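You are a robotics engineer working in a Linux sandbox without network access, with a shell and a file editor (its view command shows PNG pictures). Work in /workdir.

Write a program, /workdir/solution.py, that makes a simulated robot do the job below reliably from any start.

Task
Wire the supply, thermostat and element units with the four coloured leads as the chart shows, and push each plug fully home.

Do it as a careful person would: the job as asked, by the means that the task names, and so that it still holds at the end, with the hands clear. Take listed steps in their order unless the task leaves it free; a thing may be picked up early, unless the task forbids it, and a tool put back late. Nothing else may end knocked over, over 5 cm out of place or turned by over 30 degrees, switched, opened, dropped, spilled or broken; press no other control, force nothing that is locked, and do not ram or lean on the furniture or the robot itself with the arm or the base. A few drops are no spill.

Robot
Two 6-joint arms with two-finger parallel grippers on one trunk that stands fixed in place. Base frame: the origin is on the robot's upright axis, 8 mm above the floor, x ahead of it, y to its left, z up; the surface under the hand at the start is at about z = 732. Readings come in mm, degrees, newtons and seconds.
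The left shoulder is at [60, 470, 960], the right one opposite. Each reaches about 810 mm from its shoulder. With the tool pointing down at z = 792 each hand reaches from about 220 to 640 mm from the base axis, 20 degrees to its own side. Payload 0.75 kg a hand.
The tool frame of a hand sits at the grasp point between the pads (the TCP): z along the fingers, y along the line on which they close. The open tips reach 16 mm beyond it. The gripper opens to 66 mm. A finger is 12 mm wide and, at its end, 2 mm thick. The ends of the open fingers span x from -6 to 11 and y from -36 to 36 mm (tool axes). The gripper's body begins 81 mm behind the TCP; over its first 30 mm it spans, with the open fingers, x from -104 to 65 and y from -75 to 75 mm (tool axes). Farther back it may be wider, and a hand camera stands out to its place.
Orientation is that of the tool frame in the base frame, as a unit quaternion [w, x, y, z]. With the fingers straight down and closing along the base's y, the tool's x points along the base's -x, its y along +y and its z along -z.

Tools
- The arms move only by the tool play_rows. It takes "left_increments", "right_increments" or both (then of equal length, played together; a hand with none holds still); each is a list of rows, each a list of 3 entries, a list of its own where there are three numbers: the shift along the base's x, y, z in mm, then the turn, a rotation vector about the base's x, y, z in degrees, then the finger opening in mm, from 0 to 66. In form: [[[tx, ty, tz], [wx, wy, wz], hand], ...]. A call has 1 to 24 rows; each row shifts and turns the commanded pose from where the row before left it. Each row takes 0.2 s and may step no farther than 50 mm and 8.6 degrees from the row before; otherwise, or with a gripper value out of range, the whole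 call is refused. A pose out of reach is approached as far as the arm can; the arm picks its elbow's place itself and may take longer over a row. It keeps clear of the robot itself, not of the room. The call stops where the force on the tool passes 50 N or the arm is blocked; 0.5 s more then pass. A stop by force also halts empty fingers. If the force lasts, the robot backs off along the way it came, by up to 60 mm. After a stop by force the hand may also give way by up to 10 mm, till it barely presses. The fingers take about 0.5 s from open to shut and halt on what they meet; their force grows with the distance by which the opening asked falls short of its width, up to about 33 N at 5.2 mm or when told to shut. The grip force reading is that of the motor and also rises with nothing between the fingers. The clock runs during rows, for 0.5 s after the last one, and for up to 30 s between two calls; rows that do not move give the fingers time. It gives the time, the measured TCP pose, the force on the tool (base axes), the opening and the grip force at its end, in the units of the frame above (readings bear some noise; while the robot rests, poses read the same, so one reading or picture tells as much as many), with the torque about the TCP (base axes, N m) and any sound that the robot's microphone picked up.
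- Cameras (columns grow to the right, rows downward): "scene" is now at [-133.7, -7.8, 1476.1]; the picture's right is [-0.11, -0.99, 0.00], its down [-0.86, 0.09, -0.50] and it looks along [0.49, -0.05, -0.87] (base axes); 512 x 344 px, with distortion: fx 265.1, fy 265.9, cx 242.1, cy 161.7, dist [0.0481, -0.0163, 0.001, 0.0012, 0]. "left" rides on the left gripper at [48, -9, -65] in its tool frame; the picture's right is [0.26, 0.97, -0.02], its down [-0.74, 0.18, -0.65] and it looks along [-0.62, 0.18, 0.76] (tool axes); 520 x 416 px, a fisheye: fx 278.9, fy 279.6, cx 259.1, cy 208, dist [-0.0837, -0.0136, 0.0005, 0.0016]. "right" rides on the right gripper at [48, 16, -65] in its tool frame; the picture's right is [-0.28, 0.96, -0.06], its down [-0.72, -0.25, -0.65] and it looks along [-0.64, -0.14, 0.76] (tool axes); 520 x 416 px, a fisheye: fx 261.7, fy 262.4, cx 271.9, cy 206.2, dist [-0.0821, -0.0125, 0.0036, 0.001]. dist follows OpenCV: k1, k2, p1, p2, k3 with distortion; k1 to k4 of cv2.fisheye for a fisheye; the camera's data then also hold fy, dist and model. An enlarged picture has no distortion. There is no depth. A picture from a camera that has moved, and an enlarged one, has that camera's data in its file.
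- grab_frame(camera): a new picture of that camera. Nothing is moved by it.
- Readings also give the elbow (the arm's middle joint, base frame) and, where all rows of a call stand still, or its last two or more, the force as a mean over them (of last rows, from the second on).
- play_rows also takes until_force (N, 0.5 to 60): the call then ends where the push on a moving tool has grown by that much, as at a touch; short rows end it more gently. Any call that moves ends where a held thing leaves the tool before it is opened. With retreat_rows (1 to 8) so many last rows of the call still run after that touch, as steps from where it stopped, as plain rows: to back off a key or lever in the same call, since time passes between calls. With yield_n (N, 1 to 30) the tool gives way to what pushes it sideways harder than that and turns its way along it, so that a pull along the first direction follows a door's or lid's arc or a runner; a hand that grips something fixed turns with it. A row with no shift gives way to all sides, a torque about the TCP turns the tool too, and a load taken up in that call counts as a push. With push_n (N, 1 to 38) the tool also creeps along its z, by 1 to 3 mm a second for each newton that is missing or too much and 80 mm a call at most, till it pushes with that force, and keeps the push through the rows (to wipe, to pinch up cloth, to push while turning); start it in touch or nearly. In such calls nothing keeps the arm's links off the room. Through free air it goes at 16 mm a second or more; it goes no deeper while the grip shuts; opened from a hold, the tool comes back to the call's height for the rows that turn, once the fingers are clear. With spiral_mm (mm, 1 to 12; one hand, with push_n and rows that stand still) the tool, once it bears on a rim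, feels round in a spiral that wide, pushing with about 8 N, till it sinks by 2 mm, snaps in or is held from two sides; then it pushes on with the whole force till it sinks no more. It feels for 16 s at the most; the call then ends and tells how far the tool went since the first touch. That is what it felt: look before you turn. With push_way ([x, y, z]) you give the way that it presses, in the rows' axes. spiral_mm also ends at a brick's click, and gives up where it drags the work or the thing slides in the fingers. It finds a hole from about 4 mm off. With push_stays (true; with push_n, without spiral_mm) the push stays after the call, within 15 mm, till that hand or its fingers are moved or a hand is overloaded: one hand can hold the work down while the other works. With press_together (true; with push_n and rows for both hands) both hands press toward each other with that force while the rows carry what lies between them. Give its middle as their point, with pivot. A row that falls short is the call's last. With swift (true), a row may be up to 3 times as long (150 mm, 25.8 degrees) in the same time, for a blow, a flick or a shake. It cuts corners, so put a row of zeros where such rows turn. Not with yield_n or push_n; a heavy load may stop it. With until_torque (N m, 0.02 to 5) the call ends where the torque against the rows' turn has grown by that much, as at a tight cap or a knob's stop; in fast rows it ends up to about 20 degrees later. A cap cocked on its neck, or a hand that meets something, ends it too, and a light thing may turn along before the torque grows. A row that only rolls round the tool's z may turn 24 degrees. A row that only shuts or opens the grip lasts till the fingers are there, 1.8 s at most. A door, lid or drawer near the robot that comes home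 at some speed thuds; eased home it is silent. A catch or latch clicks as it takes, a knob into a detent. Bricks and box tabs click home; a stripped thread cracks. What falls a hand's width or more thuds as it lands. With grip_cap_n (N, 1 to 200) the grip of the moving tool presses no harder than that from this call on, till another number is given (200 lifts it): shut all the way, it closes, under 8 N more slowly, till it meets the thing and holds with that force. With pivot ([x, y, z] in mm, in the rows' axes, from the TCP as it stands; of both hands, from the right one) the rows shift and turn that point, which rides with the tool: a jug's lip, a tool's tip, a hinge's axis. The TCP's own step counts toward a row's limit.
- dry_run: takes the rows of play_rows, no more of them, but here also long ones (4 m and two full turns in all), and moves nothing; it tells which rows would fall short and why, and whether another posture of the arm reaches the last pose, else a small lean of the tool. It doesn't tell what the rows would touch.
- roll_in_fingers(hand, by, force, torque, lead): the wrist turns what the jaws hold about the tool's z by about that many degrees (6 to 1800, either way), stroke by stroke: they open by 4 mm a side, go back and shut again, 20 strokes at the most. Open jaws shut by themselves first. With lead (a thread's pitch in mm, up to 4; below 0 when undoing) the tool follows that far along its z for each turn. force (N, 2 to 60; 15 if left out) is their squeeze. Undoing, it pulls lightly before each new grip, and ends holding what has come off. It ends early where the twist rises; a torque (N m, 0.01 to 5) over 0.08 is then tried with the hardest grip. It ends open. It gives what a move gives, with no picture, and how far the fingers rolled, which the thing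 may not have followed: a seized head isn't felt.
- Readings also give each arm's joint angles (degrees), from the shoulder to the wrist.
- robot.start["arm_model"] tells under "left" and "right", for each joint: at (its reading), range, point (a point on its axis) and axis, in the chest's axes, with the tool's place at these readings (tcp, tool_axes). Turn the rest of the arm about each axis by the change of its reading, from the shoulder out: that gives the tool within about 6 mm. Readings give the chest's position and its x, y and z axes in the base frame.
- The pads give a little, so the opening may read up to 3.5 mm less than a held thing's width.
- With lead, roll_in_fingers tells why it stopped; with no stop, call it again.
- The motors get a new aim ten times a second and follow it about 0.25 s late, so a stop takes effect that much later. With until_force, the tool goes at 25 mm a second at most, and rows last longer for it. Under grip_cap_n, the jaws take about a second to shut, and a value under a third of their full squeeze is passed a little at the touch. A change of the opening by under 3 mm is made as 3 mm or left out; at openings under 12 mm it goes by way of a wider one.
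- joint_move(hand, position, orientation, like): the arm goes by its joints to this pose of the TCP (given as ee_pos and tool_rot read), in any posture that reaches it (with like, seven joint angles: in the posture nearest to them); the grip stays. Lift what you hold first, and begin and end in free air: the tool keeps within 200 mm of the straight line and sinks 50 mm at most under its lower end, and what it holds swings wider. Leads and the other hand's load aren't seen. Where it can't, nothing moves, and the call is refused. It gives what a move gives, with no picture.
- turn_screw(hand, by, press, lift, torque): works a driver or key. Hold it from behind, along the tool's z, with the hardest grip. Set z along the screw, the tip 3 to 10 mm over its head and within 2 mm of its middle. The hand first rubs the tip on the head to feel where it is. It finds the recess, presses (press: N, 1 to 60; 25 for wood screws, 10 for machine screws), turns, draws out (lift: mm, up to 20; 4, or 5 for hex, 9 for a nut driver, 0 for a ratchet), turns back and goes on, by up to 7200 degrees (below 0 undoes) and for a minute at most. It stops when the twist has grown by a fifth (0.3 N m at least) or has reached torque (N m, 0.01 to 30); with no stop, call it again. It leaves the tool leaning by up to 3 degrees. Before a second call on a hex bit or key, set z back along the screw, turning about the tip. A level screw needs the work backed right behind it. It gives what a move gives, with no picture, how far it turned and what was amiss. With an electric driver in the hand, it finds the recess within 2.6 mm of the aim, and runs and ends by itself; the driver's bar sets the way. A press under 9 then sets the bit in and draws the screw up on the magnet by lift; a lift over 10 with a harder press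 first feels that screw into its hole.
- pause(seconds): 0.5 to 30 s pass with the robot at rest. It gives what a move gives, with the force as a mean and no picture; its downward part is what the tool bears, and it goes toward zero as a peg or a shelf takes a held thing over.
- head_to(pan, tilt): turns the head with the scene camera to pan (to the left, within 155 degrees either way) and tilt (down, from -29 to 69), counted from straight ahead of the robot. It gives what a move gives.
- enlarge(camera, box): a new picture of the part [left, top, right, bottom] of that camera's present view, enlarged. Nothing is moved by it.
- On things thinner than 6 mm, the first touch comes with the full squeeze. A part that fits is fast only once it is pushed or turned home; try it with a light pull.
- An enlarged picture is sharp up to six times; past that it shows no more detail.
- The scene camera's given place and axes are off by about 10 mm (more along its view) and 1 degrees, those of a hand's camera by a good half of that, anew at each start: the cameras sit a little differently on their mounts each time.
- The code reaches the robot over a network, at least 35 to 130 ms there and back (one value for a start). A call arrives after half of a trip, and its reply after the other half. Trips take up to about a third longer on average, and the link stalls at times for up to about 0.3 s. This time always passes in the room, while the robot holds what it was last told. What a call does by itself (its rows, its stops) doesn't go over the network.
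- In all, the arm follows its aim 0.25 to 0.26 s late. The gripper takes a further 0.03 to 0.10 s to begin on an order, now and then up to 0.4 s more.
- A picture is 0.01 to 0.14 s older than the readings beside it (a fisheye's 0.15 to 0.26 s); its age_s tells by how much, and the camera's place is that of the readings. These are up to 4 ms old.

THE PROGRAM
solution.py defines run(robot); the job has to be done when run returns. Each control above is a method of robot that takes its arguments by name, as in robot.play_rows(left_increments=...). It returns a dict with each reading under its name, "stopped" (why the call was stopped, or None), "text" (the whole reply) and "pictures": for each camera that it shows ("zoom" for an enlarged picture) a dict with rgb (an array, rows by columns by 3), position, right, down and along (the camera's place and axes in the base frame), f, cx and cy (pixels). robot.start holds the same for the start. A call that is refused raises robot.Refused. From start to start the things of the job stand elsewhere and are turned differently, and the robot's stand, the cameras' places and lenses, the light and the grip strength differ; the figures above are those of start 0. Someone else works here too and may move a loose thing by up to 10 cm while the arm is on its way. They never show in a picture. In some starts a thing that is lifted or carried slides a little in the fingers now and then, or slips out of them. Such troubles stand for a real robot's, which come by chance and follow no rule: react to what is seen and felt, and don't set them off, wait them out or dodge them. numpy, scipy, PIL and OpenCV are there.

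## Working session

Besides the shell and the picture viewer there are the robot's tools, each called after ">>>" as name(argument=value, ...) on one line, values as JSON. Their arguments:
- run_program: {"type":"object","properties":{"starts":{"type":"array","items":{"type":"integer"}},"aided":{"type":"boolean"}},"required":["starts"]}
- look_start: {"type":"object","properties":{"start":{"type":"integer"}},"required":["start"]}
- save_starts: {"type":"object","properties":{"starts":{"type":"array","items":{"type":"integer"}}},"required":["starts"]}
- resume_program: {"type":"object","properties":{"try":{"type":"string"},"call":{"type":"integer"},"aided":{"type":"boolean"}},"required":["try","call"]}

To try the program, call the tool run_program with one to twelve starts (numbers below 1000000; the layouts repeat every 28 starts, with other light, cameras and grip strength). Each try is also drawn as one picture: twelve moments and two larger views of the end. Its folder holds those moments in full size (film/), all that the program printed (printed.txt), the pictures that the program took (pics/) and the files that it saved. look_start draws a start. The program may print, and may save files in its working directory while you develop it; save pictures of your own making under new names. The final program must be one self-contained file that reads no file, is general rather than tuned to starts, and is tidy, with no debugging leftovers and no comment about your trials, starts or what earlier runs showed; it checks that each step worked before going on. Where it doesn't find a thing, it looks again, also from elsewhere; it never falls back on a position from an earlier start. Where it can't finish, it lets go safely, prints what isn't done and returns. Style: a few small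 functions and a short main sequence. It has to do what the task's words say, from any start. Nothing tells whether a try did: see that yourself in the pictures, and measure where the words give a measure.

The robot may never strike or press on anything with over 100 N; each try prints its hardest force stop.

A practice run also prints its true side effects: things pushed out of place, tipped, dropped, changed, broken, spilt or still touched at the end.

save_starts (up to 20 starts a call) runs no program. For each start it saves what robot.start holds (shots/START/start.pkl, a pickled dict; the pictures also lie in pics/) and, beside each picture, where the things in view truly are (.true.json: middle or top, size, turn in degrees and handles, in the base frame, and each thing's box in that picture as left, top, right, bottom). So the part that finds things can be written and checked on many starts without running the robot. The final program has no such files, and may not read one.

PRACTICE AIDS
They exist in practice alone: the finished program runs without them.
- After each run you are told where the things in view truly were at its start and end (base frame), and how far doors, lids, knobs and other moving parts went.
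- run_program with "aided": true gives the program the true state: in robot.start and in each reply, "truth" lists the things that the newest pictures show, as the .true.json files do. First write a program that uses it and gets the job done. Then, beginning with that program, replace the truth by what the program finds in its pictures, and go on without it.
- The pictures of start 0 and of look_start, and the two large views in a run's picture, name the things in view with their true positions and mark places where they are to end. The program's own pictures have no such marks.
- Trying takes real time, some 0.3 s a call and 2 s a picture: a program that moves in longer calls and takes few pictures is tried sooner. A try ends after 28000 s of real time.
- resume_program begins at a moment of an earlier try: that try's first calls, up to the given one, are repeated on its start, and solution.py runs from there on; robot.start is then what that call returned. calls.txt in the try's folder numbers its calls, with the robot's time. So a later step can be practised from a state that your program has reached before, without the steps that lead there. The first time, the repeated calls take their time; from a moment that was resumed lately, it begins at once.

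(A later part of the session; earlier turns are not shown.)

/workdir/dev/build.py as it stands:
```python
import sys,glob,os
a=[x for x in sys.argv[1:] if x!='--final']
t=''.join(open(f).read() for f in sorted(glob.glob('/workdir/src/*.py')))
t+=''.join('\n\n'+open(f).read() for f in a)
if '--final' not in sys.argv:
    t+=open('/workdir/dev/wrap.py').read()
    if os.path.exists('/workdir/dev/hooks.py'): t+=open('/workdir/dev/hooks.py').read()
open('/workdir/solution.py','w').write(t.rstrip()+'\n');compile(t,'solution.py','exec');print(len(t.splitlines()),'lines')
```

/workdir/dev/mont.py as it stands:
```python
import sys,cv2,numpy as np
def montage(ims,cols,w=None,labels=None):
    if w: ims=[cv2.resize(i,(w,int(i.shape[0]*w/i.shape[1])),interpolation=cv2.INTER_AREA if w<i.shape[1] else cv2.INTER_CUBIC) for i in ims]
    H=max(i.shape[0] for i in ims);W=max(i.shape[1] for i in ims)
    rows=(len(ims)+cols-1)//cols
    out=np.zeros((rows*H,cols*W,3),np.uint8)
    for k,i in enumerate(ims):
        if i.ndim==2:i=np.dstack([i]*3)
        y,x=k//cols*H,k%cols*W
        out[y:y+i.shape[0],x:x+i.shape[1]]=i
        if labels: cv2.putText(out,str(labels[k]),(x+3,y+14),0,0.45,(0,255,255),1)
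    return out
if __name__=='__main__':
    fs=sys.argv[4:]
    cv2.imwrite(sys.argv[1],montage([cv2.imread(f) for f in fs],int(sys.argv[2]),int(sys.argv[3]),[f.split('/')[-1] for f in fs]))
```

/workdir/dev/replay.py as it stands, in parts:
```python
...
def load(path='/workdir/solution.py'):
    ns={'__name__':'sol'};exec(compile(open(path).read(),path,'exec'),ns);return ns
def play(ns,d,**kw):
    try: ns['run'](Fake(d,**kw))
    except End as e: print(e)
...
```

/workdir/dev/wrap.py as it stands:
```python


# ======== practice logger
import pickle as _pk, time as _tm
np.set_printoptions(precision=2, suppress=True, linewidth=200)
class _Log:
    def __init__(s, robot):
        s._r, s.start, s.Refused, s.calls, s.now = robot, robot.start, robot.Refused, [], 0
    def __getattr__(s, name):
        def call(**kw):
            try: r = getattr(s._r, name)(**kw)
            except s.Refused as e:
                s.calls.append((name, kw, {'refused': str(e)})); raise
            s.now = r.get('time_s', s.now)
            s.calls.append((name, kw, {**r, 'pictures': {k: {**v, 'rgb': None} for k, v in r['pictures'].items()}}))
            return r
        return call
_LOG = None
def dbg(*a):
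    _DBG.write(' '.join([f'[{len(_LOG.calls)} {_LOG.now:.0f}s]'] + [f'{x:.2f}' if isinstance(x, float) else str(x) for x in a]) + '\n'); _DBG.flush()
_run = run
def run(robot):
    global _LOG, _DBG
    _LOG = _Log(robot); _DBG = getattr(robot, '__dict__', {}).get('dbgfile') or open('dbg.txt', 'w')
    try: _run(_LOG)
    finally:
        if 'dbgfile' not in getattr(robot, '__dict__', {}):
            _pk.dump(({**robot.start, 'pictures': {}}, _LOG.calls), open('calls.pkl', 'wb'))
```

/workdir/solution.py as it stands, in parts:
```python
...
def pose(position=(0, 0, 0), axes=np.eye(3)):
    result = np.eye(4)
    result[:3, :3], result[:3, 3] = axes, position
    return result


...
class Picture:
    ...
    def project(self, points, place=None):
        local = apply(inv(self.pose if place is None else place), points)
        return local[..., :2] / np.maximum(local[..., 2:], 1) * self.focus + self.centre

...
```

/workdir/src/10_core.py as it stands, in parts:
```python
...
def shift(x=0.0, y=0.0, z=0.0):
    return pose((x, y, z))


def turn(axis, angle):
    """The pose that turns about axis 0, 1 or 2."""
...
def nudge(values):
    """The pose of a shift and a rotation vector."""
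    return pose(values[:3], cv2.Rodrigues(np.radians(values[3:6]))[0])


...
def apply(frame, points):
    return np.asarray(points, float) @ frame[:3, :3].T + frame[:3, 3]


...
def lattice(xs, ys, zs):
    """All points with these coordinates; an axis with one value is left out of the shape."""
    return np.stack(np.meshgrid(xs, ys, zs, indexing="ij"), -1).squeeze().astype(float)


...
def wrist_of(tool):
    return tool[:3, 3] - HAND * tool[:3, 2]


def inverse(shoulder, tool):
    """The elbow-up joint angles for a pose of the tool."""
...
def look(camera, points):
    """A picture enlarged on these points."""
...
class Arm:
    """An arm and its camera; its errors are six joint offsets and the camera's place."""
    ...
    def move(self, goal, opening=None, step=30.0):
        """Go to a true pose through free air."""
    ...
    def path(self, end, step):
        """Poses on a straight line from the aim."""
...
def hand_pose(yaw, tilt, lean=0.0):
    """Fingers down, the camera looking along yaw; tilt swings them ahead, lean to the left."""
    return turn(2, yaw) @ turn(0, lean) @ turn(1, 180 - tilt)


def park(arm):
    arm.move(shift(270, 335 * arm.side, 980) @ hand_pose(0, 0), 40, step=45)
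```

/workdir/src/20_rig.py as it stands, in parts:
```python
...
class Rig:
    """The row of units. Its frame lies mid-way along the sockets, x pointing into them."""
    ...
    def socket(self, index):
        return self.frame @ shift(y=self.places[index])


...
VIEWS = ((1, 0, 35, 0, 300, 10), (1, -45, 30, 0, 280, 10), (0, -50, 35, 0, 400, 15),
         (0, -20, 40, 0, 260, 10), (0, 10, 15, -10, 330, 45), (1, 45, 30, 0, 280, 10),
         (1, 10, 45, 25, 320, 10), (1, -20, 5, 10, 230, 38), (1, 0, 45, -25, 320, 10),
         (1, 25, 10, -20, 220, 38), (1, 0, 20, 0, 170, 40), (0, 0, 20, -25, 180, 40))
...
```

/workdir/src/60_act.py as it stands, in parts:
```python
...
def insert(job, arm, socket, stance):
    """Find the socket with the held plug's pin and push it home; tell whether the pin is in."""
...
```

```bash
cd /workdir && python3 - <<'E'
import pickle
for s in (3,4):
    st,c=pickle.load(open(f'runs/015_start{s}/calls.pkl','rb'))
    print(c[-1][2]['text'][:1500]); print(len(c[-1][1][list(c[-1][1])[0]]))
    print('----')
import collections,re
cnt=collections.Counter()
for s in (0,12):
    st,c=pickle.load(open(f'runs/015_start{s}/calls.pkl','rb'))
    for n,k,r in c:
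        if n=='play_rows':
            cnt[re.sub(r'[-\d.]+','#',r['text'].split('time_s')[0])[:300]]+=1
for k,v in cnt.most_common(): print(v,repr(k))
E
ls runs/015_start12/pics | head -100 | tr '\n' ' '; cat dev/replay.py
```

```text
time_s: 27.2
left_ee_pos: [341.2, 266.2, 944.9]
left_tool_rot: [0.338, 0.041, 0.917, -0.209]
left_ft_force: [8.0, -4.7, -0.6]
left_moment: [0.12, 0.21, 0.11]
left_width: 66.0
left_gripper_force: 0.2
left_joint angles: [37.1, -18.1, 0.0, 145.5, -20.0, 6.2, 51.0]
left_elbow: [31.1, 491.9, 1264.0]
left hand out of reach, approached as far as the arm can: row 10 (row 10: the arm can't take that pose from this posture; short by 9.0 mm and 5.0 degrees)
right_ee_pos: [269.2, -336.0, 986.8]
right_tool_rot: [0.005, 0.002, 1.0, 0.005]
right_ft_force: [7.6, 4.7, 3.8]
right_moment: [-0.22, 0.15, -0.02]
right_width: 39.9
right_gripper_force: 0.1
right_joint angles: [32.5, -19.6, 0.0, 124.2, 0.2, 74.6, 32.5]
right_elbow: [23.0, -494.1, 1263.2]
left joints allow a turn about the tool's z of: [240.0, -120.0]
chest position: [-0.1, 0.1, 960.1]
chest axes: [[1.0, 0.0, 0.0], [0.0, 1.0, 0.0], [0.0, 0.0, 1.0]]
head pan, tilt: [0.0, 50.1]
12
----
time_s: 64.4
left_ee_pos: [272.0, 328.2, 992.9]
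left_tool_rot: [0.01, -0.01, 1.0, -0.024]
left_ft_force: [5.6, -3.7, -0.1]
left_moment: [-0.24, -0.18, 0.03]
left_width: 40.0
left_gripper_force: 0.1
left_joint angles: [32.5, -19.7, 0.0, 123.2, 1.8, 74.1, 33.1]
left_elbow: [22.1, 494.1, 1263.0]
right_ee_pos: [374.7, -282.5, 932.4]
right_tool_rot: [0.332, 0.03, 0.916, 0.221]
right_ft_force: [8.7, 5.2, -1.1]
right_moment: [0.03, 0.23, 0.07]
right_width: 65.9
right_gripper_force: 0.0
right_joint angles: [30.0, -12.3, 0.0, 143.4, 35.7, 2.4, -1.3]
right_elbow: [55.0, -473.0, 1266.0]
right hand out of reach, approached as far as the arm can: row 10 (row 10: the arm can't take that pose from this posture; short by 9.0 mm and 6.0 degrees)
right joints allow a turn about the tool's z of: [200.0, -210.0]
chest position: [0.0, -0.0, 959.9]
chest axes: [[1.0, 0.0, 0.0], [0.0, 1.0, 0.0], [0.0, 0.0, 1.0]]
head pan, tilt: [0.0, 49.9]
12
----
798 ''
000_left.json 000_left.png 000_right.json 000_right.png 000_scene.json 000_scene.png 001_left.json 001_left.png 002_right.json 002_right.png 007_scene.json 007_scene.png 008_zoom.json 008_zoom.png 009_zoom.json 009_zoom.png 010_zoom.json 010_zoom.png 011_zoom.json 011_zoom.png 013_zoom.json 013_zoom.png 016_zoom.json 016_zoom.png 017_zoom.json 017_zoom.png 019_zoom.json 019_zoom.png 020_zoom.json 020_zoom.png 022_zoom.json 022_zoom.png 023_zoom.json 023_zoom.png 026_zoom.json 026_zoom.png 027_zoom.json 027_zoom.png 029_zoom.json 029_zoom.png 032_zoom.json 032_zoom.png 033_zoom.json 033_zoom.png 035_zoom.json 035_zoom.png 036_zoom.json 036_zoom.png 039_zoom.json 039_zoom.png 041_zoom.json 041_zoom.png 043_zoom.json 043_zoom.png 046_zoom.json 046_zoom.png 047_zoom.json 047_zoom.png 051_zoom.json 051_zoom.png 052_zoom.json 052_zoom.png 054_zoom.json 054_zoom.png 055_zoom.json 055_zoom.png 058_zoom.json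 058_zoom.png 059_zoom.json 059_zoom.png 061_zoom.json 061_zoom.png 064_zoom.json 064_zoom.png 065_zoom.json 065_zoom.png 067_zoom.json 067_zoom.png 070_zoom.json 070_zoom.png 071_zoom.json 071_zoom.png 073_zoom.json 073_zoom.png 074_zoom.json 074_zoom.png 077_zoom.json 077_zoom.png 079_zoom.json 079_zoom.png 081_zoom.json 081_zoom.png 082_zoom.json 082_zoom.png 085_zoom.json 085_zoom.png 087_zoom.json 087_zoom.png 088_zoom.json 088_zoom.png """Offline replay of a logged run: ns=load(path); ns['run'](Fake(dir))"""
import sys,glob,pickle,cv2,numpy as np
class End(BaseException): pass
class Fake:
    class Refused(Exception): pass
    def __init__(s,d,stop=10**9,out=None):
        s.start,s.log=pickle.load(open(d+'/calls.pkl','rb'));s.i=0;s.stop=stop;s.dbgfile=out or sys.stdout
        fs=sorted([f for f in glob.glob(d+'/pics/*.png') if not f.split('/')[-1].startswith('000_')],key=lambda f:int(f.split('/')[-1].split('_')[0]))
        idx=[i for i,c in enumerate(s.log) if c[2].get('pictures')]
        s.files=dict(zip(idx,fs[len(fs)-len(idx):] if len(fs)>=len(idx) else fs))
    def reply(s,i):
        r=s.log[i][2]
        return {**r,'pictures':{k:{**v,'rgb':cv2.imread(s.files[i])[:,:,::-1].copy()} for k,v in r['pictures'].items()}}
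    def __getattr__(s,name):
        def call(**kw):
            if s.i>=min(s.stop,len(s.log)): raise End('end')
            n,k,r=s.log[s.i]
            if n!=name or set(k)!=set(kw): raise End(f'diverged at {s.i}: {name} vs {n}')
            s.i+=1
            if 'refused' in r: raise s.Refused(r['refused'])
            return s.reply(s.i-1)
        return call
def load(path='/workdir/solution.py'):
    ns={'__name__':'sol'};exec(compile(open(path).read(),path,'exec'),ns);return ns
def play(ns,d,**kw):
    try: ns['run'](Fake(d,**kw))
    except End as e: print(e)
if __name__=='__main__': play(load(sys.argv[2] if len(sys.argv)>2 else sys.argv[1]+'/solution.py'),sys.argv[1])
```

```bash
cd /workdir && cat dev/geo.py && cat dev/t18.py && cat > dev/t19.py <<'E'
import sys;sys.path.insert(0,'dev')
import geo,pickle
from geo import *
rigs=pickle.load(open('dev/rigs.pkl','rb'))
class A(Arm):
    def __init__(s,name):
        s.name=name;s.side=1 if name=='left' else -1;s.shoulder=np.array([60,470*s.side,960.]);s.errors=np.zeros(12);s.mount=shift(48,0,-65)
mins=np.full((len(VIEWS)+1,4),1e9)
for L in (rigs if isinstance(rigs,dict) else range(28)):
    rig=Rig(rigs[L])
    for arm in (A('left'),A('right')):
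        P=shift(270, 335 * arm.side, 980) @ hand_pose(0, 0)
        arm.aim=P
        for k,v in enumerate(list(VIEWS)+[None]):
            if v is None: goal=P
            else:
                unit, yaw, tilt, lean, distance, ahead=v
                tool = hand_pose(rig.yaw + yaw * arm.side, tilt, lean * arm.side)
                target = shift(*arm.mount[:3, 3]) @ turn(1, -ahead) @ shift(z=distance)
                middle = apply(rig.frame, (0, unit * arm.side * rig.spacing, 0))
                goal=shift(*(middle - (tool @ target)[:3, 3])) @ tool
            q=np.array([inverse(arm.shoulder,p) for p in arm.path(goal,40)])
            mins[k]=np.minimum(mins[k],[q[:,4].min(),-abs(q[:,3]).max(),-norm(wrist_of(goal)-arm.shoulder),norm(wrist_of(goal)-arm.shoulder)])
            arm.aim=goal
for k,m in enumerate(mins): print(k,(list(VIEWS)+[None])[k],abs(m).round())
E
python3 dev/t19.py
```

```text
import pickle,numpy as np,cv2,sys,glob
sys.path.insert(0,'/workdir/dev')
from mont import montage
np.set_printoptions(precision=2,suppress=True,linewidth=200)
for f in sorted(glob.glob('/workdir/src/*.py')): exec(compile(open(f).read(),f,'exec'))
def pic(d):
    p=Picture.__new__(Picture);p.rgb,p.focus,p.centre,p.pose=d['rgb'],d['focus'],d['centre'],d['pose'];p.d=d;return p
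def geo(s,run='010'):
    r,P=pickle.load(open(f'/workdir/runs/{run}_start{s}/geo.pkl','rb'));return Rig(r),[pic(d) for d in P]
from t17 import *
import geo as _g
RG=pickle.load(open('dev/rigs.pkl','rb'));ims=[]
def arm(n):
    a=Arm.__new__(Arm);a.name=n;a.side=1 if n=='left' else -1;a.shoulder=np.array([60,470*a.side,960.]);a.errors=np.zeros(12);a.mount=shift(50,-12*a.side,-65);return a
for s in range(28):
    L=overview(s);rig=Rig(RG[s])
    _g.look=lambda h,pts:Picture(pics(L,'half')[int(pts[...,1].mean()<rig.values[1])],H())
    plan=survey(None,rig);job=Job.__new__(Job);job.rig=rig;job.arms=[arm('left'),arm('right')];job.palette=plan.palette
    job.wiring='brown blue green brown red red blue green'.split();job.filled=set();job.failures=[]
    out=[];t=time.time()
    for c in job.palette:
        for so,e,p in loose_ends(job,plan,c):
            ms=end_moves(job,plan,so,e,p)
            if not ms: out.append(f'{so}:NONE');continue
            k,m=min(ms,key=lambda x:x[0]+x[1].cost)
            r='' if m.direct else '!' if resting_place(job,plan,m) is m.spot else '>'
            out.append(f"{so}:{m.arm.name[0]}{'' if m.direct else 'S%d/'%m.end}{k+m.cost:.0f}{r}")
    bad=[]
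    for a in job.arms:
        for i,(unit,yaw,tilt,lean,distance,ahead) in enumerate(VIEWS):
            tool=hand_pose(rig.yaw+yaw*a.side,tilt,lean*a.side);target=shift(*a.mount[:3,3])@turn(1,-ahead)@shift(z=distance)
            T=shift(*(apply(rig.frame,(0,unit*a.side*rig.spacing,0))-(tool@target)[:3,3]))@tool
            if not fits(job,a,T,66): bad.append(a.name[0]+str(i)+('' if a.reaches(T) else 'r'))
    print(s,*sorted(out),round(time.time()-t,1),*bad);ims.append(draw(plan))
cv2.imwrite('view/m.png',montage(ims,5,300,labels=range(28)))
0 (1, 0, 35, 0, 300, 10) [ 42.  40. 481. 327.]
1 (1, -45, 30, 0, 280, 10) [ 30.  39. 447. 326.]
2 (0, -50, 35, 0, 400, 15) [ 34.  25. 439. 324.]
3 (0, -20, 40, 0, 260, 10) [ 23.  48. 542. 371.]
4 (0, 10, 15, -10, 330, 45) [ 33.  42. 599. 415.]
5 (1, 45, 30, 0, 280, 10) [ 51.  31. 651. 491.]
6 (1, 10, 45, 25, 320, 10) [ 77.  51. 617. 429.]
7 (1, -20, 5, 10, 230, 38) [ 53.  47. 536. 397.]
8 (1, 0, 45, -25, 320, 10) [  1. 110. 316. 172.]
9 (1, 25, 10, -20, 220, 38) [  1. 152. 477. 338.]
10 (1, 0, 20, 0, 170, 40) [ 26.  28. 507. 363.]
11 (0, 0, 20, -25, 180, 40) [ 13.  25. 554. 395.]
12 None [ 19.  12. 333. 333.]
```

```bash
cd /workdir && python3 - <<'E'
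import re
p='src/20_rig.py';t=open(p).read()
t=t.replace("(1, 0, 45, -25, 320, 10)","(1, 15, 30, -25, 280, 20)").replace("(0, 0, 20, -25, 180, 40)","(0, 0, 15, -20, 180, 40)").replace("(1, 45, 30, 0, 280, 10)","(1, 38, 30, 0, 270, 12)")
open(p,'w').write(t)
E
python3 dev/t19.py
cat > dev/t20.py <<'E'
import sys;sys.path.insert(0,'dev')
from replay import *
from mont import montage
d=sys.argv[1];want=set(map(int,sys.argv[2].split(',')))
ns=load(d+'/solution.py');ims=[]
f=ns['fit_plug']
def g(picture,mask,guess,spread,scale):
    r=f(picture,mask,guess,spread,scale)
    if len(ns['_LOG'].calls) in want:
        im=picture.rgb[:,:,::-1].copy();k=3;im=cv2.resize(im,None,fx=k,fy=k,interpolation=cv2.INTER_CUBIC)
        rays=ns['outline'](picture,mask);gaps=ns['ray_gaps'](picture.pose[:3,3],rays,r[0],scale)
        px=picture.project(picture.pose[:3,3]+rays*500)
        for p,q in zip(px,gaps): cv2.circle(im,tuple(int(v) for v in (p+.5)*k),2,(0,255,255) if abs(q)<.4 else (255,0,255),-1)
        c=picture.project(ns['apply'](r[0],ns['lattice'](*np.outer(ns['BODY']*scale,(-1,1))).reshape(-1,3)))
        for a in range(8):
            for b in (1,2,4):
                cv2.line(im,tuple(int(v) for v in (c[a]+.5)*k),tuple(int(v) for v in (c[a^b]+.5)*k),(255,255,255),1)
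        c=picture.project(ns['apply'](r[0],ns['lattice']((-32,32),(-16,16),(-12,12)).reshape(-1,3)))*k
        m=c.mean(0);h=np.ptp(c,axis=0).max()/2
        ims.append(cv2.getRectSubPix(im,(int(2*h),int(2*h)),tuple(map(float,m))))
    return r
ns['fit_plug']=g
play(ns,d,stop=max(want)+1,out=open('/dev/null','w'))
cv2.imwrite('view/m.png',montage(ims,min(4,len(ims)),370))
E
ls runs/015_start12; time python3 dev/t20.py runs/015_start12 458,459,460
```

```text
0 (1, 0, 35, 0, 300, 10) [ 42.  40. 481. 327.]
1 (1, -45, 30, 0, 280, 10) [ 30.  39. 447. 326.]
2 (0, -50, 35, 0, 400, 15) [ 34.  25. 439. 324.]
3 (0, -20, 40, 0, 260, 10) [ 23.  48. 542. 371.]
4 (0, 10, 15, -10, 330, 45) [ 33.  42. 599. 415.]
5 (1, 38, 30, 0, 270, 12) [ 51.  32. 624. 463.]
6 (1, 10, 45, 25, 320, 10) [ 72.  51. 617. 429.]
7 (1, -20, 5, 10, 230, 38) [ 53.  47. 536. 397.]
8 (1, 15, 30, -25, 280, 20) [ 15.  57. 397. 247.]
9 (1, 25, 10, -20, 220, 38) [ 15.  44. 477. 338.]
10 (1, 0, 20, 0, 170, 40) [ 26.  28. 507. 363.]
11 (0, 0, 15, -20, 180, 40) [ 25.  23. 579. 422.]
12 None [ 30.   8. 333. 333.]
calls.pkl
calls.txt
dbg.txt
film
film.png
pics
printed.txt
solution.py
All eight plugs are home.
real	0m34.221s
user	0m33.880s
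sys	0m0.394s
```

View /workdir/view/m.png

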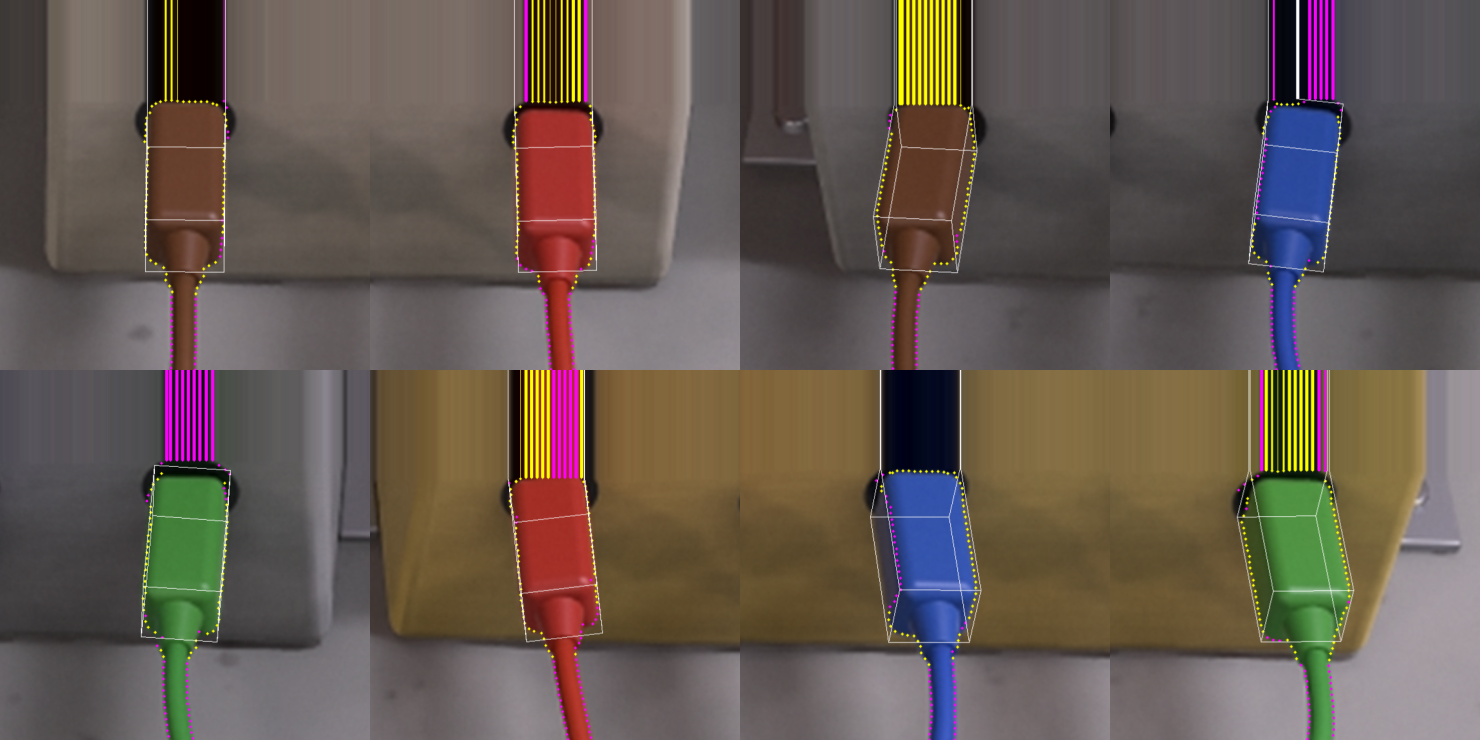

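```bash
cd /workdir && cat > dev/t21.py <<'E'
import sys;sys.path.insert(0,'dev')
import pickle,re,numpy as np
np.set_printoptions(precision=1,suppress=True,linewidth=220)
for d in sys.argv[1:]:
    st,c=pickle.load(open(d+'/calls.pkl','rb'))
    t=open(d+'/dbg.txt').read()
    yaw=np.radians(float(re.search(r'calibrate \[([^\]]*)',t).group(1).split()[3]));w=np.array([np.cos(yaw),np.sin(yaw),0])
    for i,(n,k,r) in enumerate(c):
        if 'snap' in str(r.get('heard')):
            a=list(k)[0].split('_')[0]
            P=np.array([c[j][2][a+'_ee_pos'] for j in range(i-13,i+2)])@w;F=np.array([c[j][2][a+'_ft_force'] for j in range(i-13,i+2)])@w
            m=re.search(r'\[%d \d+s\] push_home True \[([^\]]*)'%(i+1),t);e=float(m.group(1).split()[0])
            print(i+1,a,r['heard']);print('  d',P-P[-2]+e);print('  F',-F)
E
python3 dev/t21.py runs/015_start12 runs/015_start0; python3 - <<'E'
import pickle
st,c=pickle.load(open('/workdir/runs/015_start12/calls.pkl','rb'))
print(c[113][2]['text'])
E
```

```text
114 right snap
  d [-18.6 -15.4 -13.7 -13.6 -13.4  -9.8  -8.7  -6.5  -4.6  -3.7  -2.9  -2.   -0.9   1.6   1.4]
  F [11.  10.2  8.9 13.2 10.1 13.7 17.2 16.6 19.5 22.5 24.1 26.8 24.7 24.1  4.2]
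156 left snap
  d [-23.4 -20.6 -17.4 -15.6 -13.6 -10.8  -9.4  -8.   -5.6  -4.2  -3.7  -3.   -0.5   1.4   1.2]
  F [ 9.3 10.3 10.7 11.2 10.1 11.4 15.3 15.7 16.3 20.  23.9 25.1 28.2 30.4  8.1]
200 left snap
  d [-21.1 -18.4 -16.1 -13.8 -11.8 -10.2  -9.2  -7.5  -5.4  -5.   -3.9  -3.4  -3.   -0.6  -0.7]
  F [12.6 12.6 12.5 13.6 13.4 15.9 18.2 14.6 20.8 22.1 24.4 25.2 26.6 13.3 13.3]
245 right snap
  d [-15.7 -13.2 -11.4 -10.2  -9.1  -7.2  -5.   -4.3  -3.5  -3.2  -2.8  -2.1  -0.3   1.2   1.3]
  F [ 8.1  8.2 10.  11.2 13.7 14.1 16.1 19.6 19.  21.4 26.  30.9 24.8 27.2 -2.9]
290 right snap
  d [-18.2 -15.6 -13.7 -11.6 -10.2  -9.2  -7.7  -5.3  -4.4  -3.7  -2.9  -2.2  -1.7   1.2   1.6]
  F [ 9.2  9.1  8.4  9.7 11.7  8.  14.6 15.7 17.6 19.6 24.  27.5 24.4 27.6  4.6]
335 right snap
  d [-18.6 -15.3 -12.5 -10.4  -9.6  -7.7  -5.8  -5.1  -4.6  -3.5  -3.1  -2.8  -1.2   1.3   1.2]
  F [ 8.3  7.6 10.4 11.5 13.  14.4 12.8 15.6 15.1 16.9 24.6 25.3 22.4 24.7 -1. ]
378 left snap
  d [-22.7 -20.4 -18.1 -16.  -15.1 -14.8 -11.3  -8.6  -6.6  -5.7  -5.2  -4.5  -3.2  -1.4  -1.4]
  F [11.  12.7 12.  12.2 14.1 19.  14.8 19.  20.7 23.8 21.7 26.7 30.7 30.6 -0.8]
452 right snap
  d [-6.1 -6.2 -5.8 -5.6 -5.2 -5.1 -4.9 -4.9 -4.9 -4.4 -3.7 -3.5 -1.   0.1  0.1]
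  F [ 7.3  8.1  7.8  4.7 17.2 17.7 24.  23.7 23.9 31.1 30.8 34.4 38.1 37.2  1. ]
110 left snap
  d [-20.7 -18.7 -16.4 -14.5 -13.5 -11.   -9.2  -7.5  -6.3  -5.5  -4.7  -3.8  -1.9  -0.6  -0.5]
  F [ 6.7  8.4  8.1  8.7  9.1 11.4 12.4 12.1 13.7 16.3 18.  22.7 24.3 21.4 -5.1]
time_s: 111.9
left_ee_pos: [268.0, 332.4, 986.9]
left_tool_rot: [-0.001, -0.029, 1.0, -0.009]
left_ft_force: [5.5, -3.7, 0.3]
left_moment: [-0.21, -0.15, 0.01]
left_width: 40.1
left_gripper_force: 0.0
left_joint angles: [32.7, -19.1, 0.0, 123.9, 1.0, 74.9, 35.7]
left_elbow: [25.0, 493.0, 1262.8]
right_ee_pos: [503.3, -50.6, 805.1]
right_tool_rot: [0.244, -0.007, 0.97, -0.008]
right_ft_force: [-24.7, -11.8, 1.8]
right_moment: [-0.23, 0.38, -0.14]
right_width: 12.3
right_gripper_force: 33.0
right_joint angles: [50.4, 51.6, 0.0, 61.8, -28.2, 51.9, 64.3]
right_elbow: [233.1, -260.0, 1099.9]
right joints allow a turn about the tool's z of: [110.0, -240.0]
chest position: [-0.4, -0.1, 960.0]
chest axes: [[1.0, 0.0, 0.0003], [0.0, 1.0, 0.0], [-0.0003, 0.0, 1.0]]
head pan, tilt: [-0.1, 50.0]
heard: snap
```

```bash
cd /workdir && sed -n '/\[195 /,/\[202 /p' runs/015_start12/dbg.txt | cut -c1-200; head -1 runs/015_start12/dbg.txt; tail -3 runs/015_start12/calls.txt | cut -c1-200; python3 - <<'E'
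import pickle
st,c=pickle.load(open('/workdir/runs/015_start12/calls.pkl','rb'))
print(c[199][1],c[199][2]['text'][:600]);print(c[200][1],c[200][2]['text'][:600])
E
cat dev/e9.py
```

```text
[195 198s]    adv 2.50 [-0.33 -0.28 -0.   -0.14  0.34  0.51] [-19.8  19.2   4.6] 
[196 199s]    adv 2.50 [-2.04 -0.37  0.1  -0.19  0.37  0.73] [-21.   21.4   4.8] 
[197 200s]    adv 5.00 [-1.33 -0.45  0.3   0.26  0.6   0.84] [-23.3  21.4   6.3] 
[198 201s]    adv 7.50 [-1.89 -0.59  0.2   0.04  0.59  0.79] [-24.3  18.6   4.8] 
[199 202s]    adv 10.00 [-1.99 -0.67  0.3   0.15  0.71  0.81] [-25.7  18.2   5.3] 
[200 203s]   HEARD snap None
[200 203s]    adv 12.50 [ 0.02 -0.66  0.21 -0.32  0.48  0.82] [-13.3   1.3   1.8] snap
[200 203s] push_home True [-0.56 -0.08 -0.58]
[202 206s]    grip 23.00 23.40
[74 74s] calibrate [517.8  -80.71 791.74  -2.94 164.84   0.97] [  1.46   0.68 -17.57  -0.06  -0.28   0.79] [-0.22 -0.19  0.09  0.22 -0.21  3.38  1.17  2.19 -9.26 -0.42  0.05  0.24] [-0.65 -0.07 -0.18  1.57  0.79  2.    0.94  1.25  3.34 -0.29 -0.24 -0.03] [ 45.17 -13.9  -65.11] [ 51.64  18.37 -63.57]
458 475.9 s enlarge
459 476.4 s enlarge
460 477.0 s enlarge
{'left_increments': [[[3.2638137083462198, 2.3193178620735395, 1.164700514219703], [-0.08683840436762547, -0.19615598604513812, 0.26967627255856996], 0.0], [[3.2638137083462198, 2.3193178620735466, 1.1647005142195894], [-0.08574988454828113, -0.19663427126116942, 0.2696762725585699], 0.0]]} time_s: 203.0
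left_ee_pos: [506.2, 42.7, 802.7]
left_tool_rot: [0.223, -0.017, 0.975, -0.013]
left_ft_force: [-13.3, 1.3, 1.8]
left_moment: [0.32, 0.33, 0.16]
left_width: 12.3
left_gripper_force: 32.2
left_joint angles: [49.7, 53.3, 0.0, 58.0, -23.6, 53.0, 63.4]
left_elbow: [239.1, 259.9, 1092.0]
right_ee_pos: [273.8, -333.8, 988.2]
right_tool_rot: [0.018, -0.023, 1.0, -0.001]
right_ft_force: [8.2, 5.7, 0.8]
right_moment: [0.05, -0.24, 0.03]
right_width: 40.5
right_gripper_force: 0.0
right_joint angles: [33.4, -19.3, 0.0, 123.8, -1.2, 73.9, 31.1]
right_elbow: [24.1, -493.9, 1262.9]
left joints
{'left_increments': [[[-8.049034519734619, -6.050293005176684, -1.6321570941358914], [0.024100005692524167, 0.5080325044605061, -0.5036960334888093], 0.0], [[-8.049034519734619, -6.050293005176691, -1.6321570941357777], [0.030475354495793104, 0.5076899532501625, -0.50369603348881], 0.0], [[-8.049034519734619, -6.050293005176691, -1.6321570941358914], [0.03684590099737503, 0.5072674003348611, -0.5036960334888093], 0.0], [[-8.049034519734676, -6.050293005176684, -1.6321570941358914], [0.043210641327530074, 0.5067649123004272, -0.5036960334888093], 0.0]]} time_s: 204.4
left_ee_pos: [506.1, 42.9, 802.9]
left_tool_rot: [0.222, -0.018, 0.975, -0.012]
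left_ft_force: [-12.5, 16.3, -1.4]
left_moment: [-0.15, -0.19, -0.19]
left_width: 12.3
left_gripper_force: 33.6
left_joint angles: [49.7, 53.4, 0.0, 57.7, -23.5, 53.4, 63.4]
left_elbow: [238.8, 259.1, 1091.0]
right_ee_pos: [273.9, -333.8, 988.2]
right_tool_rot: [0.018, -0.023, 1.0, -0.001]
right_ft_force: [7.3, 5.0, 1.2]
right_moment: [0.06, -0.25, 0.0]
right_width: 40.5
right_gripper_force: 0.1
right_joint angles: [33.4, -19.3, 0.0, 123.8, -1.2, 73.9, 31.1]
right_elbow: [24.1, -493.9, 1262.9]
left jo
def run(robot):
    arms=[Arm(robot,'left'),Arm(robot,'right')];L,R=arms
    for a in arms: park(a)
    head=Head(robot);P=[]
    def keep(c,box):
        p=Picture(robot.enlarge(camera=c.name,box=box)['pictures']['zoom'],c);P.append(dict(tag=c.name,rgb=p.rgb,pose=p.pose,focus=p.focus,centre=p.centre))
    L.move(shift(330,200,1000)@hand_pose(0,0));keep(head,[0,0,300,300]);park(L)
    for x,z in((330,800),(300,900)):
        R.move(shift(x,-200,z)@hand_pose(110,25));keep(R,[60,20,460,400])
    park(R)
    for x,z in((330,850),(480,900)):
        L.move(shift(x,200,z)@hand_pose(80,30));keep(L,[60,20,460,400])
    L.move(shift(330,200,800)@hand_pose(0,0))
    for x in(-40,-60,-80,-100,-120,-140):
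        dbg(x,robot.dry_run(left_increments=[[[x,0,-40],[0,0,0],30]])['text'][:300])
    _pk.dump((np.array([500,0,780,0,165,1]),P),open('geo.pkl','wb'))
```

```bash
cd /workdir && cat > dev/e10.py <<'E'
def run(robot):
    arms=[Arm(robot,'left'),Arm(robot,'right')];L,R=arms
    rig=Rig([517.8,-80.71,791.74,-2.94,164.84,0.97])
    L.errors=np.array([-0.22,-0.19,0.09,0.22,-0.21,3.38,1.17,2.19,-9.26,-0.42,0.05,0.24]);R.errors=np.array([-0.65,-0.07,-0.18,1.57,0.79,2.,0.94,1.25,3.34,-0.29,-0.24,-0.03])
    for a,ss in((L,(0,1,2)),(R,(3,4,5,6,7))):
        for s in ss:
            T=hand_pose(rig.yaw,-8);T=shift(*(rig.points[s]+(0,0,200)-3*rig.way-(T@a.mount@nudge(a.errors[6:]))[:3,3]))@T
            a.move(T,66)
            p=look(a,apply(rig.socket(s),lattice((-42,12),(-16,16),0)))
            cv2.imwrite(f'gap{s}.png',p.rgb[:,:,::-1])
        park(a)
E
python3 dev/build.py dev/e10.py
```

```text
1115 lines
```

>>> resume_program(try="015_start12", call=460)

```text
start 12: the program ran to its end; ended at 498 s after 20 calls; force stops 1, the hardest at 50 N; side effects: none; picture: runs/016_start12/film.png
truly, at the start (base frame, mm): blue lead middle [313.0, -99.0, 750.0]; blue plug middle [286.0, 138.0, 754.0], turned -38.0 degrees; blue plug middle [306.0, -330.0, 754.0], turned -40.0 degrees; red lead middle [314.0, -65.0, 752.0]; red plug middle [336.0, 100.0, 754.0], turned 67.0 degrees; red plug middle [277.0, -226.0, 754.0], turned -134.0 degrees; green lead middle [356.0, -54.0, 750.0]; green plug middle [384.0, 187.0, 754.0], turned -6.0 degrees; green plug middle [351.0, -298.0, 754.0], turned -85.0 degrees; brown lead middle [390.0, -23.0, 750.0]; brown plug middle [408.0, 170.0, 754.0], turned -13.0 degrees; brown plug middle [432.0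, -210.0, 754.0], turned -129.0 degrees; wiring chart middle [747.0, -60.0, 889.0], turned -94.0 degrees
truly, at the end (base frame, mm): blue lead middle [414.0, -76.0, 769.0]; blue plug middle [519.0, 85.0, 791.0], turned 87.0 degrees; blue plug middle [504.0, -245.0, 791.0], turned -152.0 degrees; red lead middle [417.0, -146.0, 779.0]; red plug middle [511.0, -104.0, 791.0], turned -15.0 degrees; red plug middle [506.0, -201.0, 791.0], turned 84.0 degrees; green lead middle [413.0, -118.0, 767.0]; green plug middle [516.0, 41.0, 791.0], turned -25.0 degrees; green plug middle [502.0, -288.0, 791.0], turned 25.0 degrees; brown lead middle [422.0, 42.0, 768.0]; brown plug middle [522.0, 128.0, 791.0], turned -114.0 degrees; brown plug middle [513.0, -56.0, 791.0], turned -131.0 degrees
```

```bash
cd /workdir && python3 dev/mont.py view/m.png 8 185 runs/016_start12/gap*.png
```

```text
(no output)
```

View /workdir/view/m.png

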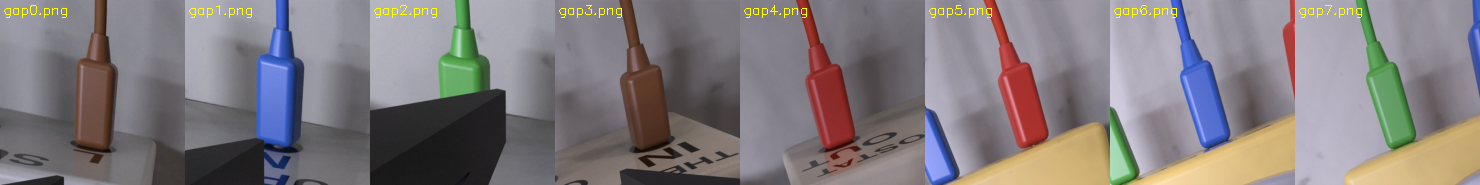

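```bash
cd /workdir && python3 dev/mont.py view/m.png 4 370 runs/016_start12/gap*.png
```

```text
(no output)
```

View /workdir/view/m.png

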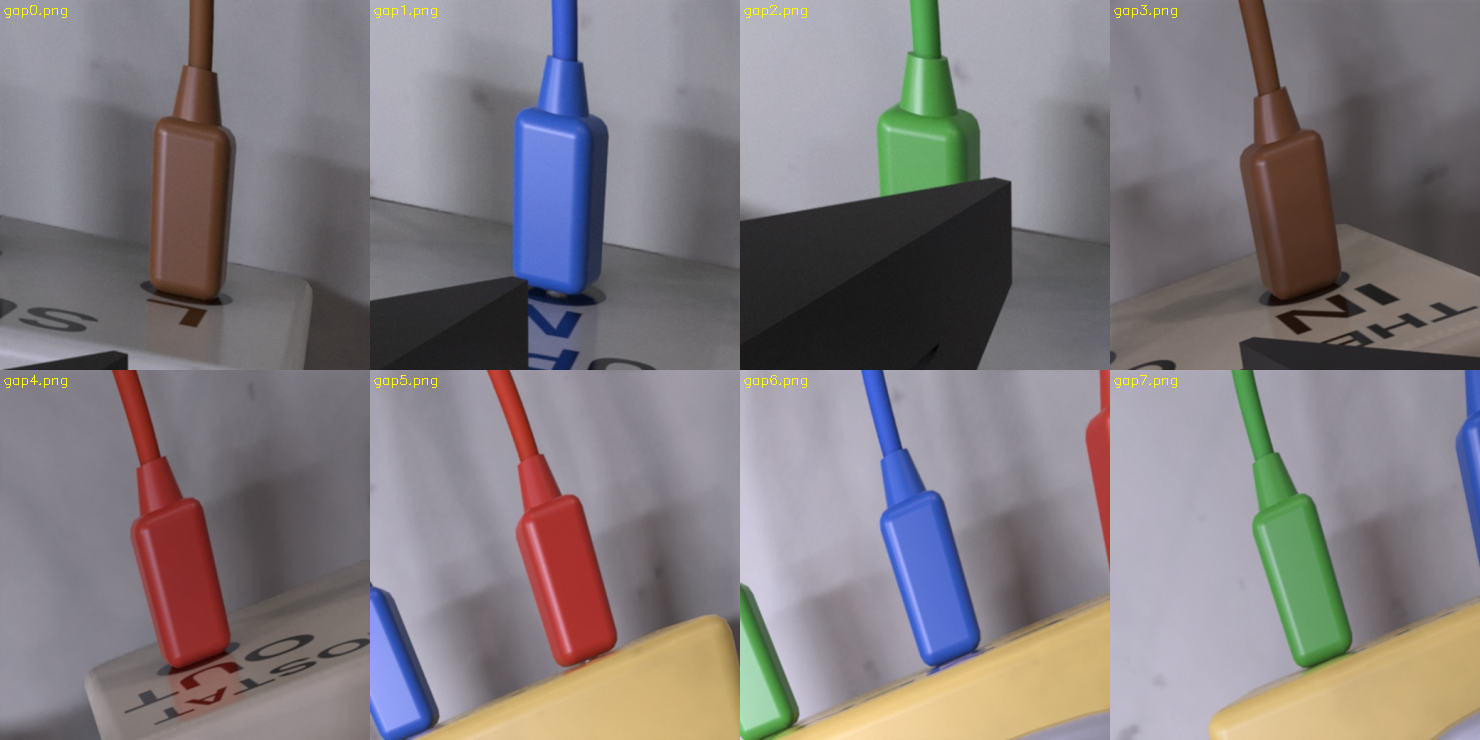

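```bash
cd /workdir && cat > dev/e10.py <<'E'
def run(robot):
    arms=[Arm(robot,'left'),Arm(robot,'right')];L,R=arms
    rig=Rig([511.09,62.36,775.14,3.55,164.9,0.99])
    L.errors=np.array([-0.13,0.44,-0.26,0.11,-0.14,0.49,-1.21,5.16,1.44,-0.53,0.14,0.14])
    a=L;s=2
    for k,b in enumerate((20,8,0)):
        T=hand_pose(rig.yaw,0);T=shift(*(rig.points[s]+(0,0,185)-b*rig.way-(T@a.mount@nudge(a.errors[6:]))[:3,3]))@T
        a.move(T,66)
        p=look(a,apply(rig.socket(s),lattice((-30,10),(-14,14),0)))
        cv2.imwrite(f'gap{k}.png',p.rgb[:,:,::-1]);print(apply(inv(rig.socket(s)),p.pose[:3,3]))
    park(a)
E
python3 dev/build.py dev/e10.py
```

```text
1115 lines
```

>>> resume_program(try="015_start0", call=168)

```text
start 0: the program ran to its end; ended at 191 s after 9 calls; force stops 0; side effects: none; picture: runs/017_start0/film.png
truly, at the start (base frame, mm): blue lead middle [295.0, 122.0, 735.0]; blue plug middle [251.0, 347.0, 739.0], turned -70.0 degrees; blue plug middle [244.0, -112.0, 739.0], turned -121.0 degrees; red lead middle [440.0, 188.0, 736.0]; red plug middle [435.0, 353.0, 739.0], turned -48.0 degrees; red plug middle [477.0, 29.0, 739.0], turned -163.0 degrees; green lead middle [357.0, 37.0, 735.0]; green plug middle [358.0, 275.0, 739.0], turned -10.0 degrees; green plug middle [290.0, -189.0, 739.0], turned -75.0 degrees; brown lead middle [415.0, -71.0, 737.0]; brown plug middle [395.0, 98.0, 739.0], turned -81.0 degrees; brown plug middle [537.0, -220.0, 739.0], turned -103.0 degrees; wiring chart middle [731.0, 56.0, 866.0], turned -85.0 degrees
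truly, at the end (base frame, mm): blue lead middle [295.0, 122.0, 735.0]; blue plug middle [251.0, 347.0, 739.0], turned -70.0 degrees; blue plug middle [244.0, -112.0, 739.0], turned -121.0 degrees; red lead middle [440.0, 188.0, 736.0]; red plug middle [435.0, 353.0, 739.0], turned -48.0 degrees; red plug middle [477.0, 29.0, 739.0], turned -163.0 degrees; green lead middle [365.0, 32.0, 743.0]; green plug middle [496.0, 182.0, 777.0], turned 94.0 degrees; green plug middle [292.0, -190.0, 739.0], turned -99.0 degrees; brown lead middle [418.0, -67.0, 737.0]; brown plug middle [386.0, 109.0, 740.0], turned -119.0 degrees; brown plug middle [537.0, -220.0, 739.0], turned -155.0 degrees
[-22.06   0.65 178.86]
[ -8.47   0.82 183.34]
[  0.61   2.19 184.1 ]
```

```bash
cd /workdir && python3 dev/mont.py view/m.png 3 450 runs/017_start0/gap*.png; sed -n '/\[125 /,/\[137 /p' runs/015_start0/dbg.txt | cut -c1-200
```

```text
[125 134s]    grip 0 12.80
[125 134s] close_on [ 0.02 -0.4   0.5   0.04  0.14  0.47] 12.8
[126 135s]    adv 0.00 [-2.39 -0.25  0.1   0.44  0.24  0.11] [-14.1  12.2   4.8] 
[127 136s]    adv 2.50 [-2.24 -0.35  0.09  0.49  0.45  0.37] [-19.   13.4   6.2] 
[128 137s]    adv 5.00 [-2.38 -0.15  0.09  0.46  0.59  0.48] [-22.6  13.9   6.4] 
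[129 138s]    adv 7.50 [-2.36 -0.15  0.09  0.46  0.59  0.48] [-24.7  14.1   6.6] 
[130 138s]    adv 10.00 [-2.16 -0.25  0.09  0.51  0.7   0.73] [-23.7  10.3   7.2] 
[131 139s]    adv 12.50 [-2.03 -0.16  0.09  0.4   0.58  0.7 ] [-25.3  12.    5.3] 
[132 140s]    adv 15.00 [-1.86 -0.28  0.09  0.43  0.7   0.6 ] [-34.5  16.6   6.2] 
[133 141s]    adv 17.50 [-2.23 -0.21 -0.01  0.54  0.7   0.62] [-34.4  14.6   4.4] 
[134 142s]    adv 20.00 [-2.43 -0.32  0.09  0.54  0.7   0.62] [-36.6  15.5   4.4] 
[135 143s]    adv 22.50 [-2.13 -0.31 -0.01  0.37  0.69  0.82] [-39.7  17.2   4. ] 
[136 144s]    adv 25.00 [-2.22 -0.32 -0.01  0.37  0.69  0.82] [-37.9  13.6   5.3] 
[136 144s] push_home False [-0.62  0.38 -0.39]
[137 145s] press_again 2
```

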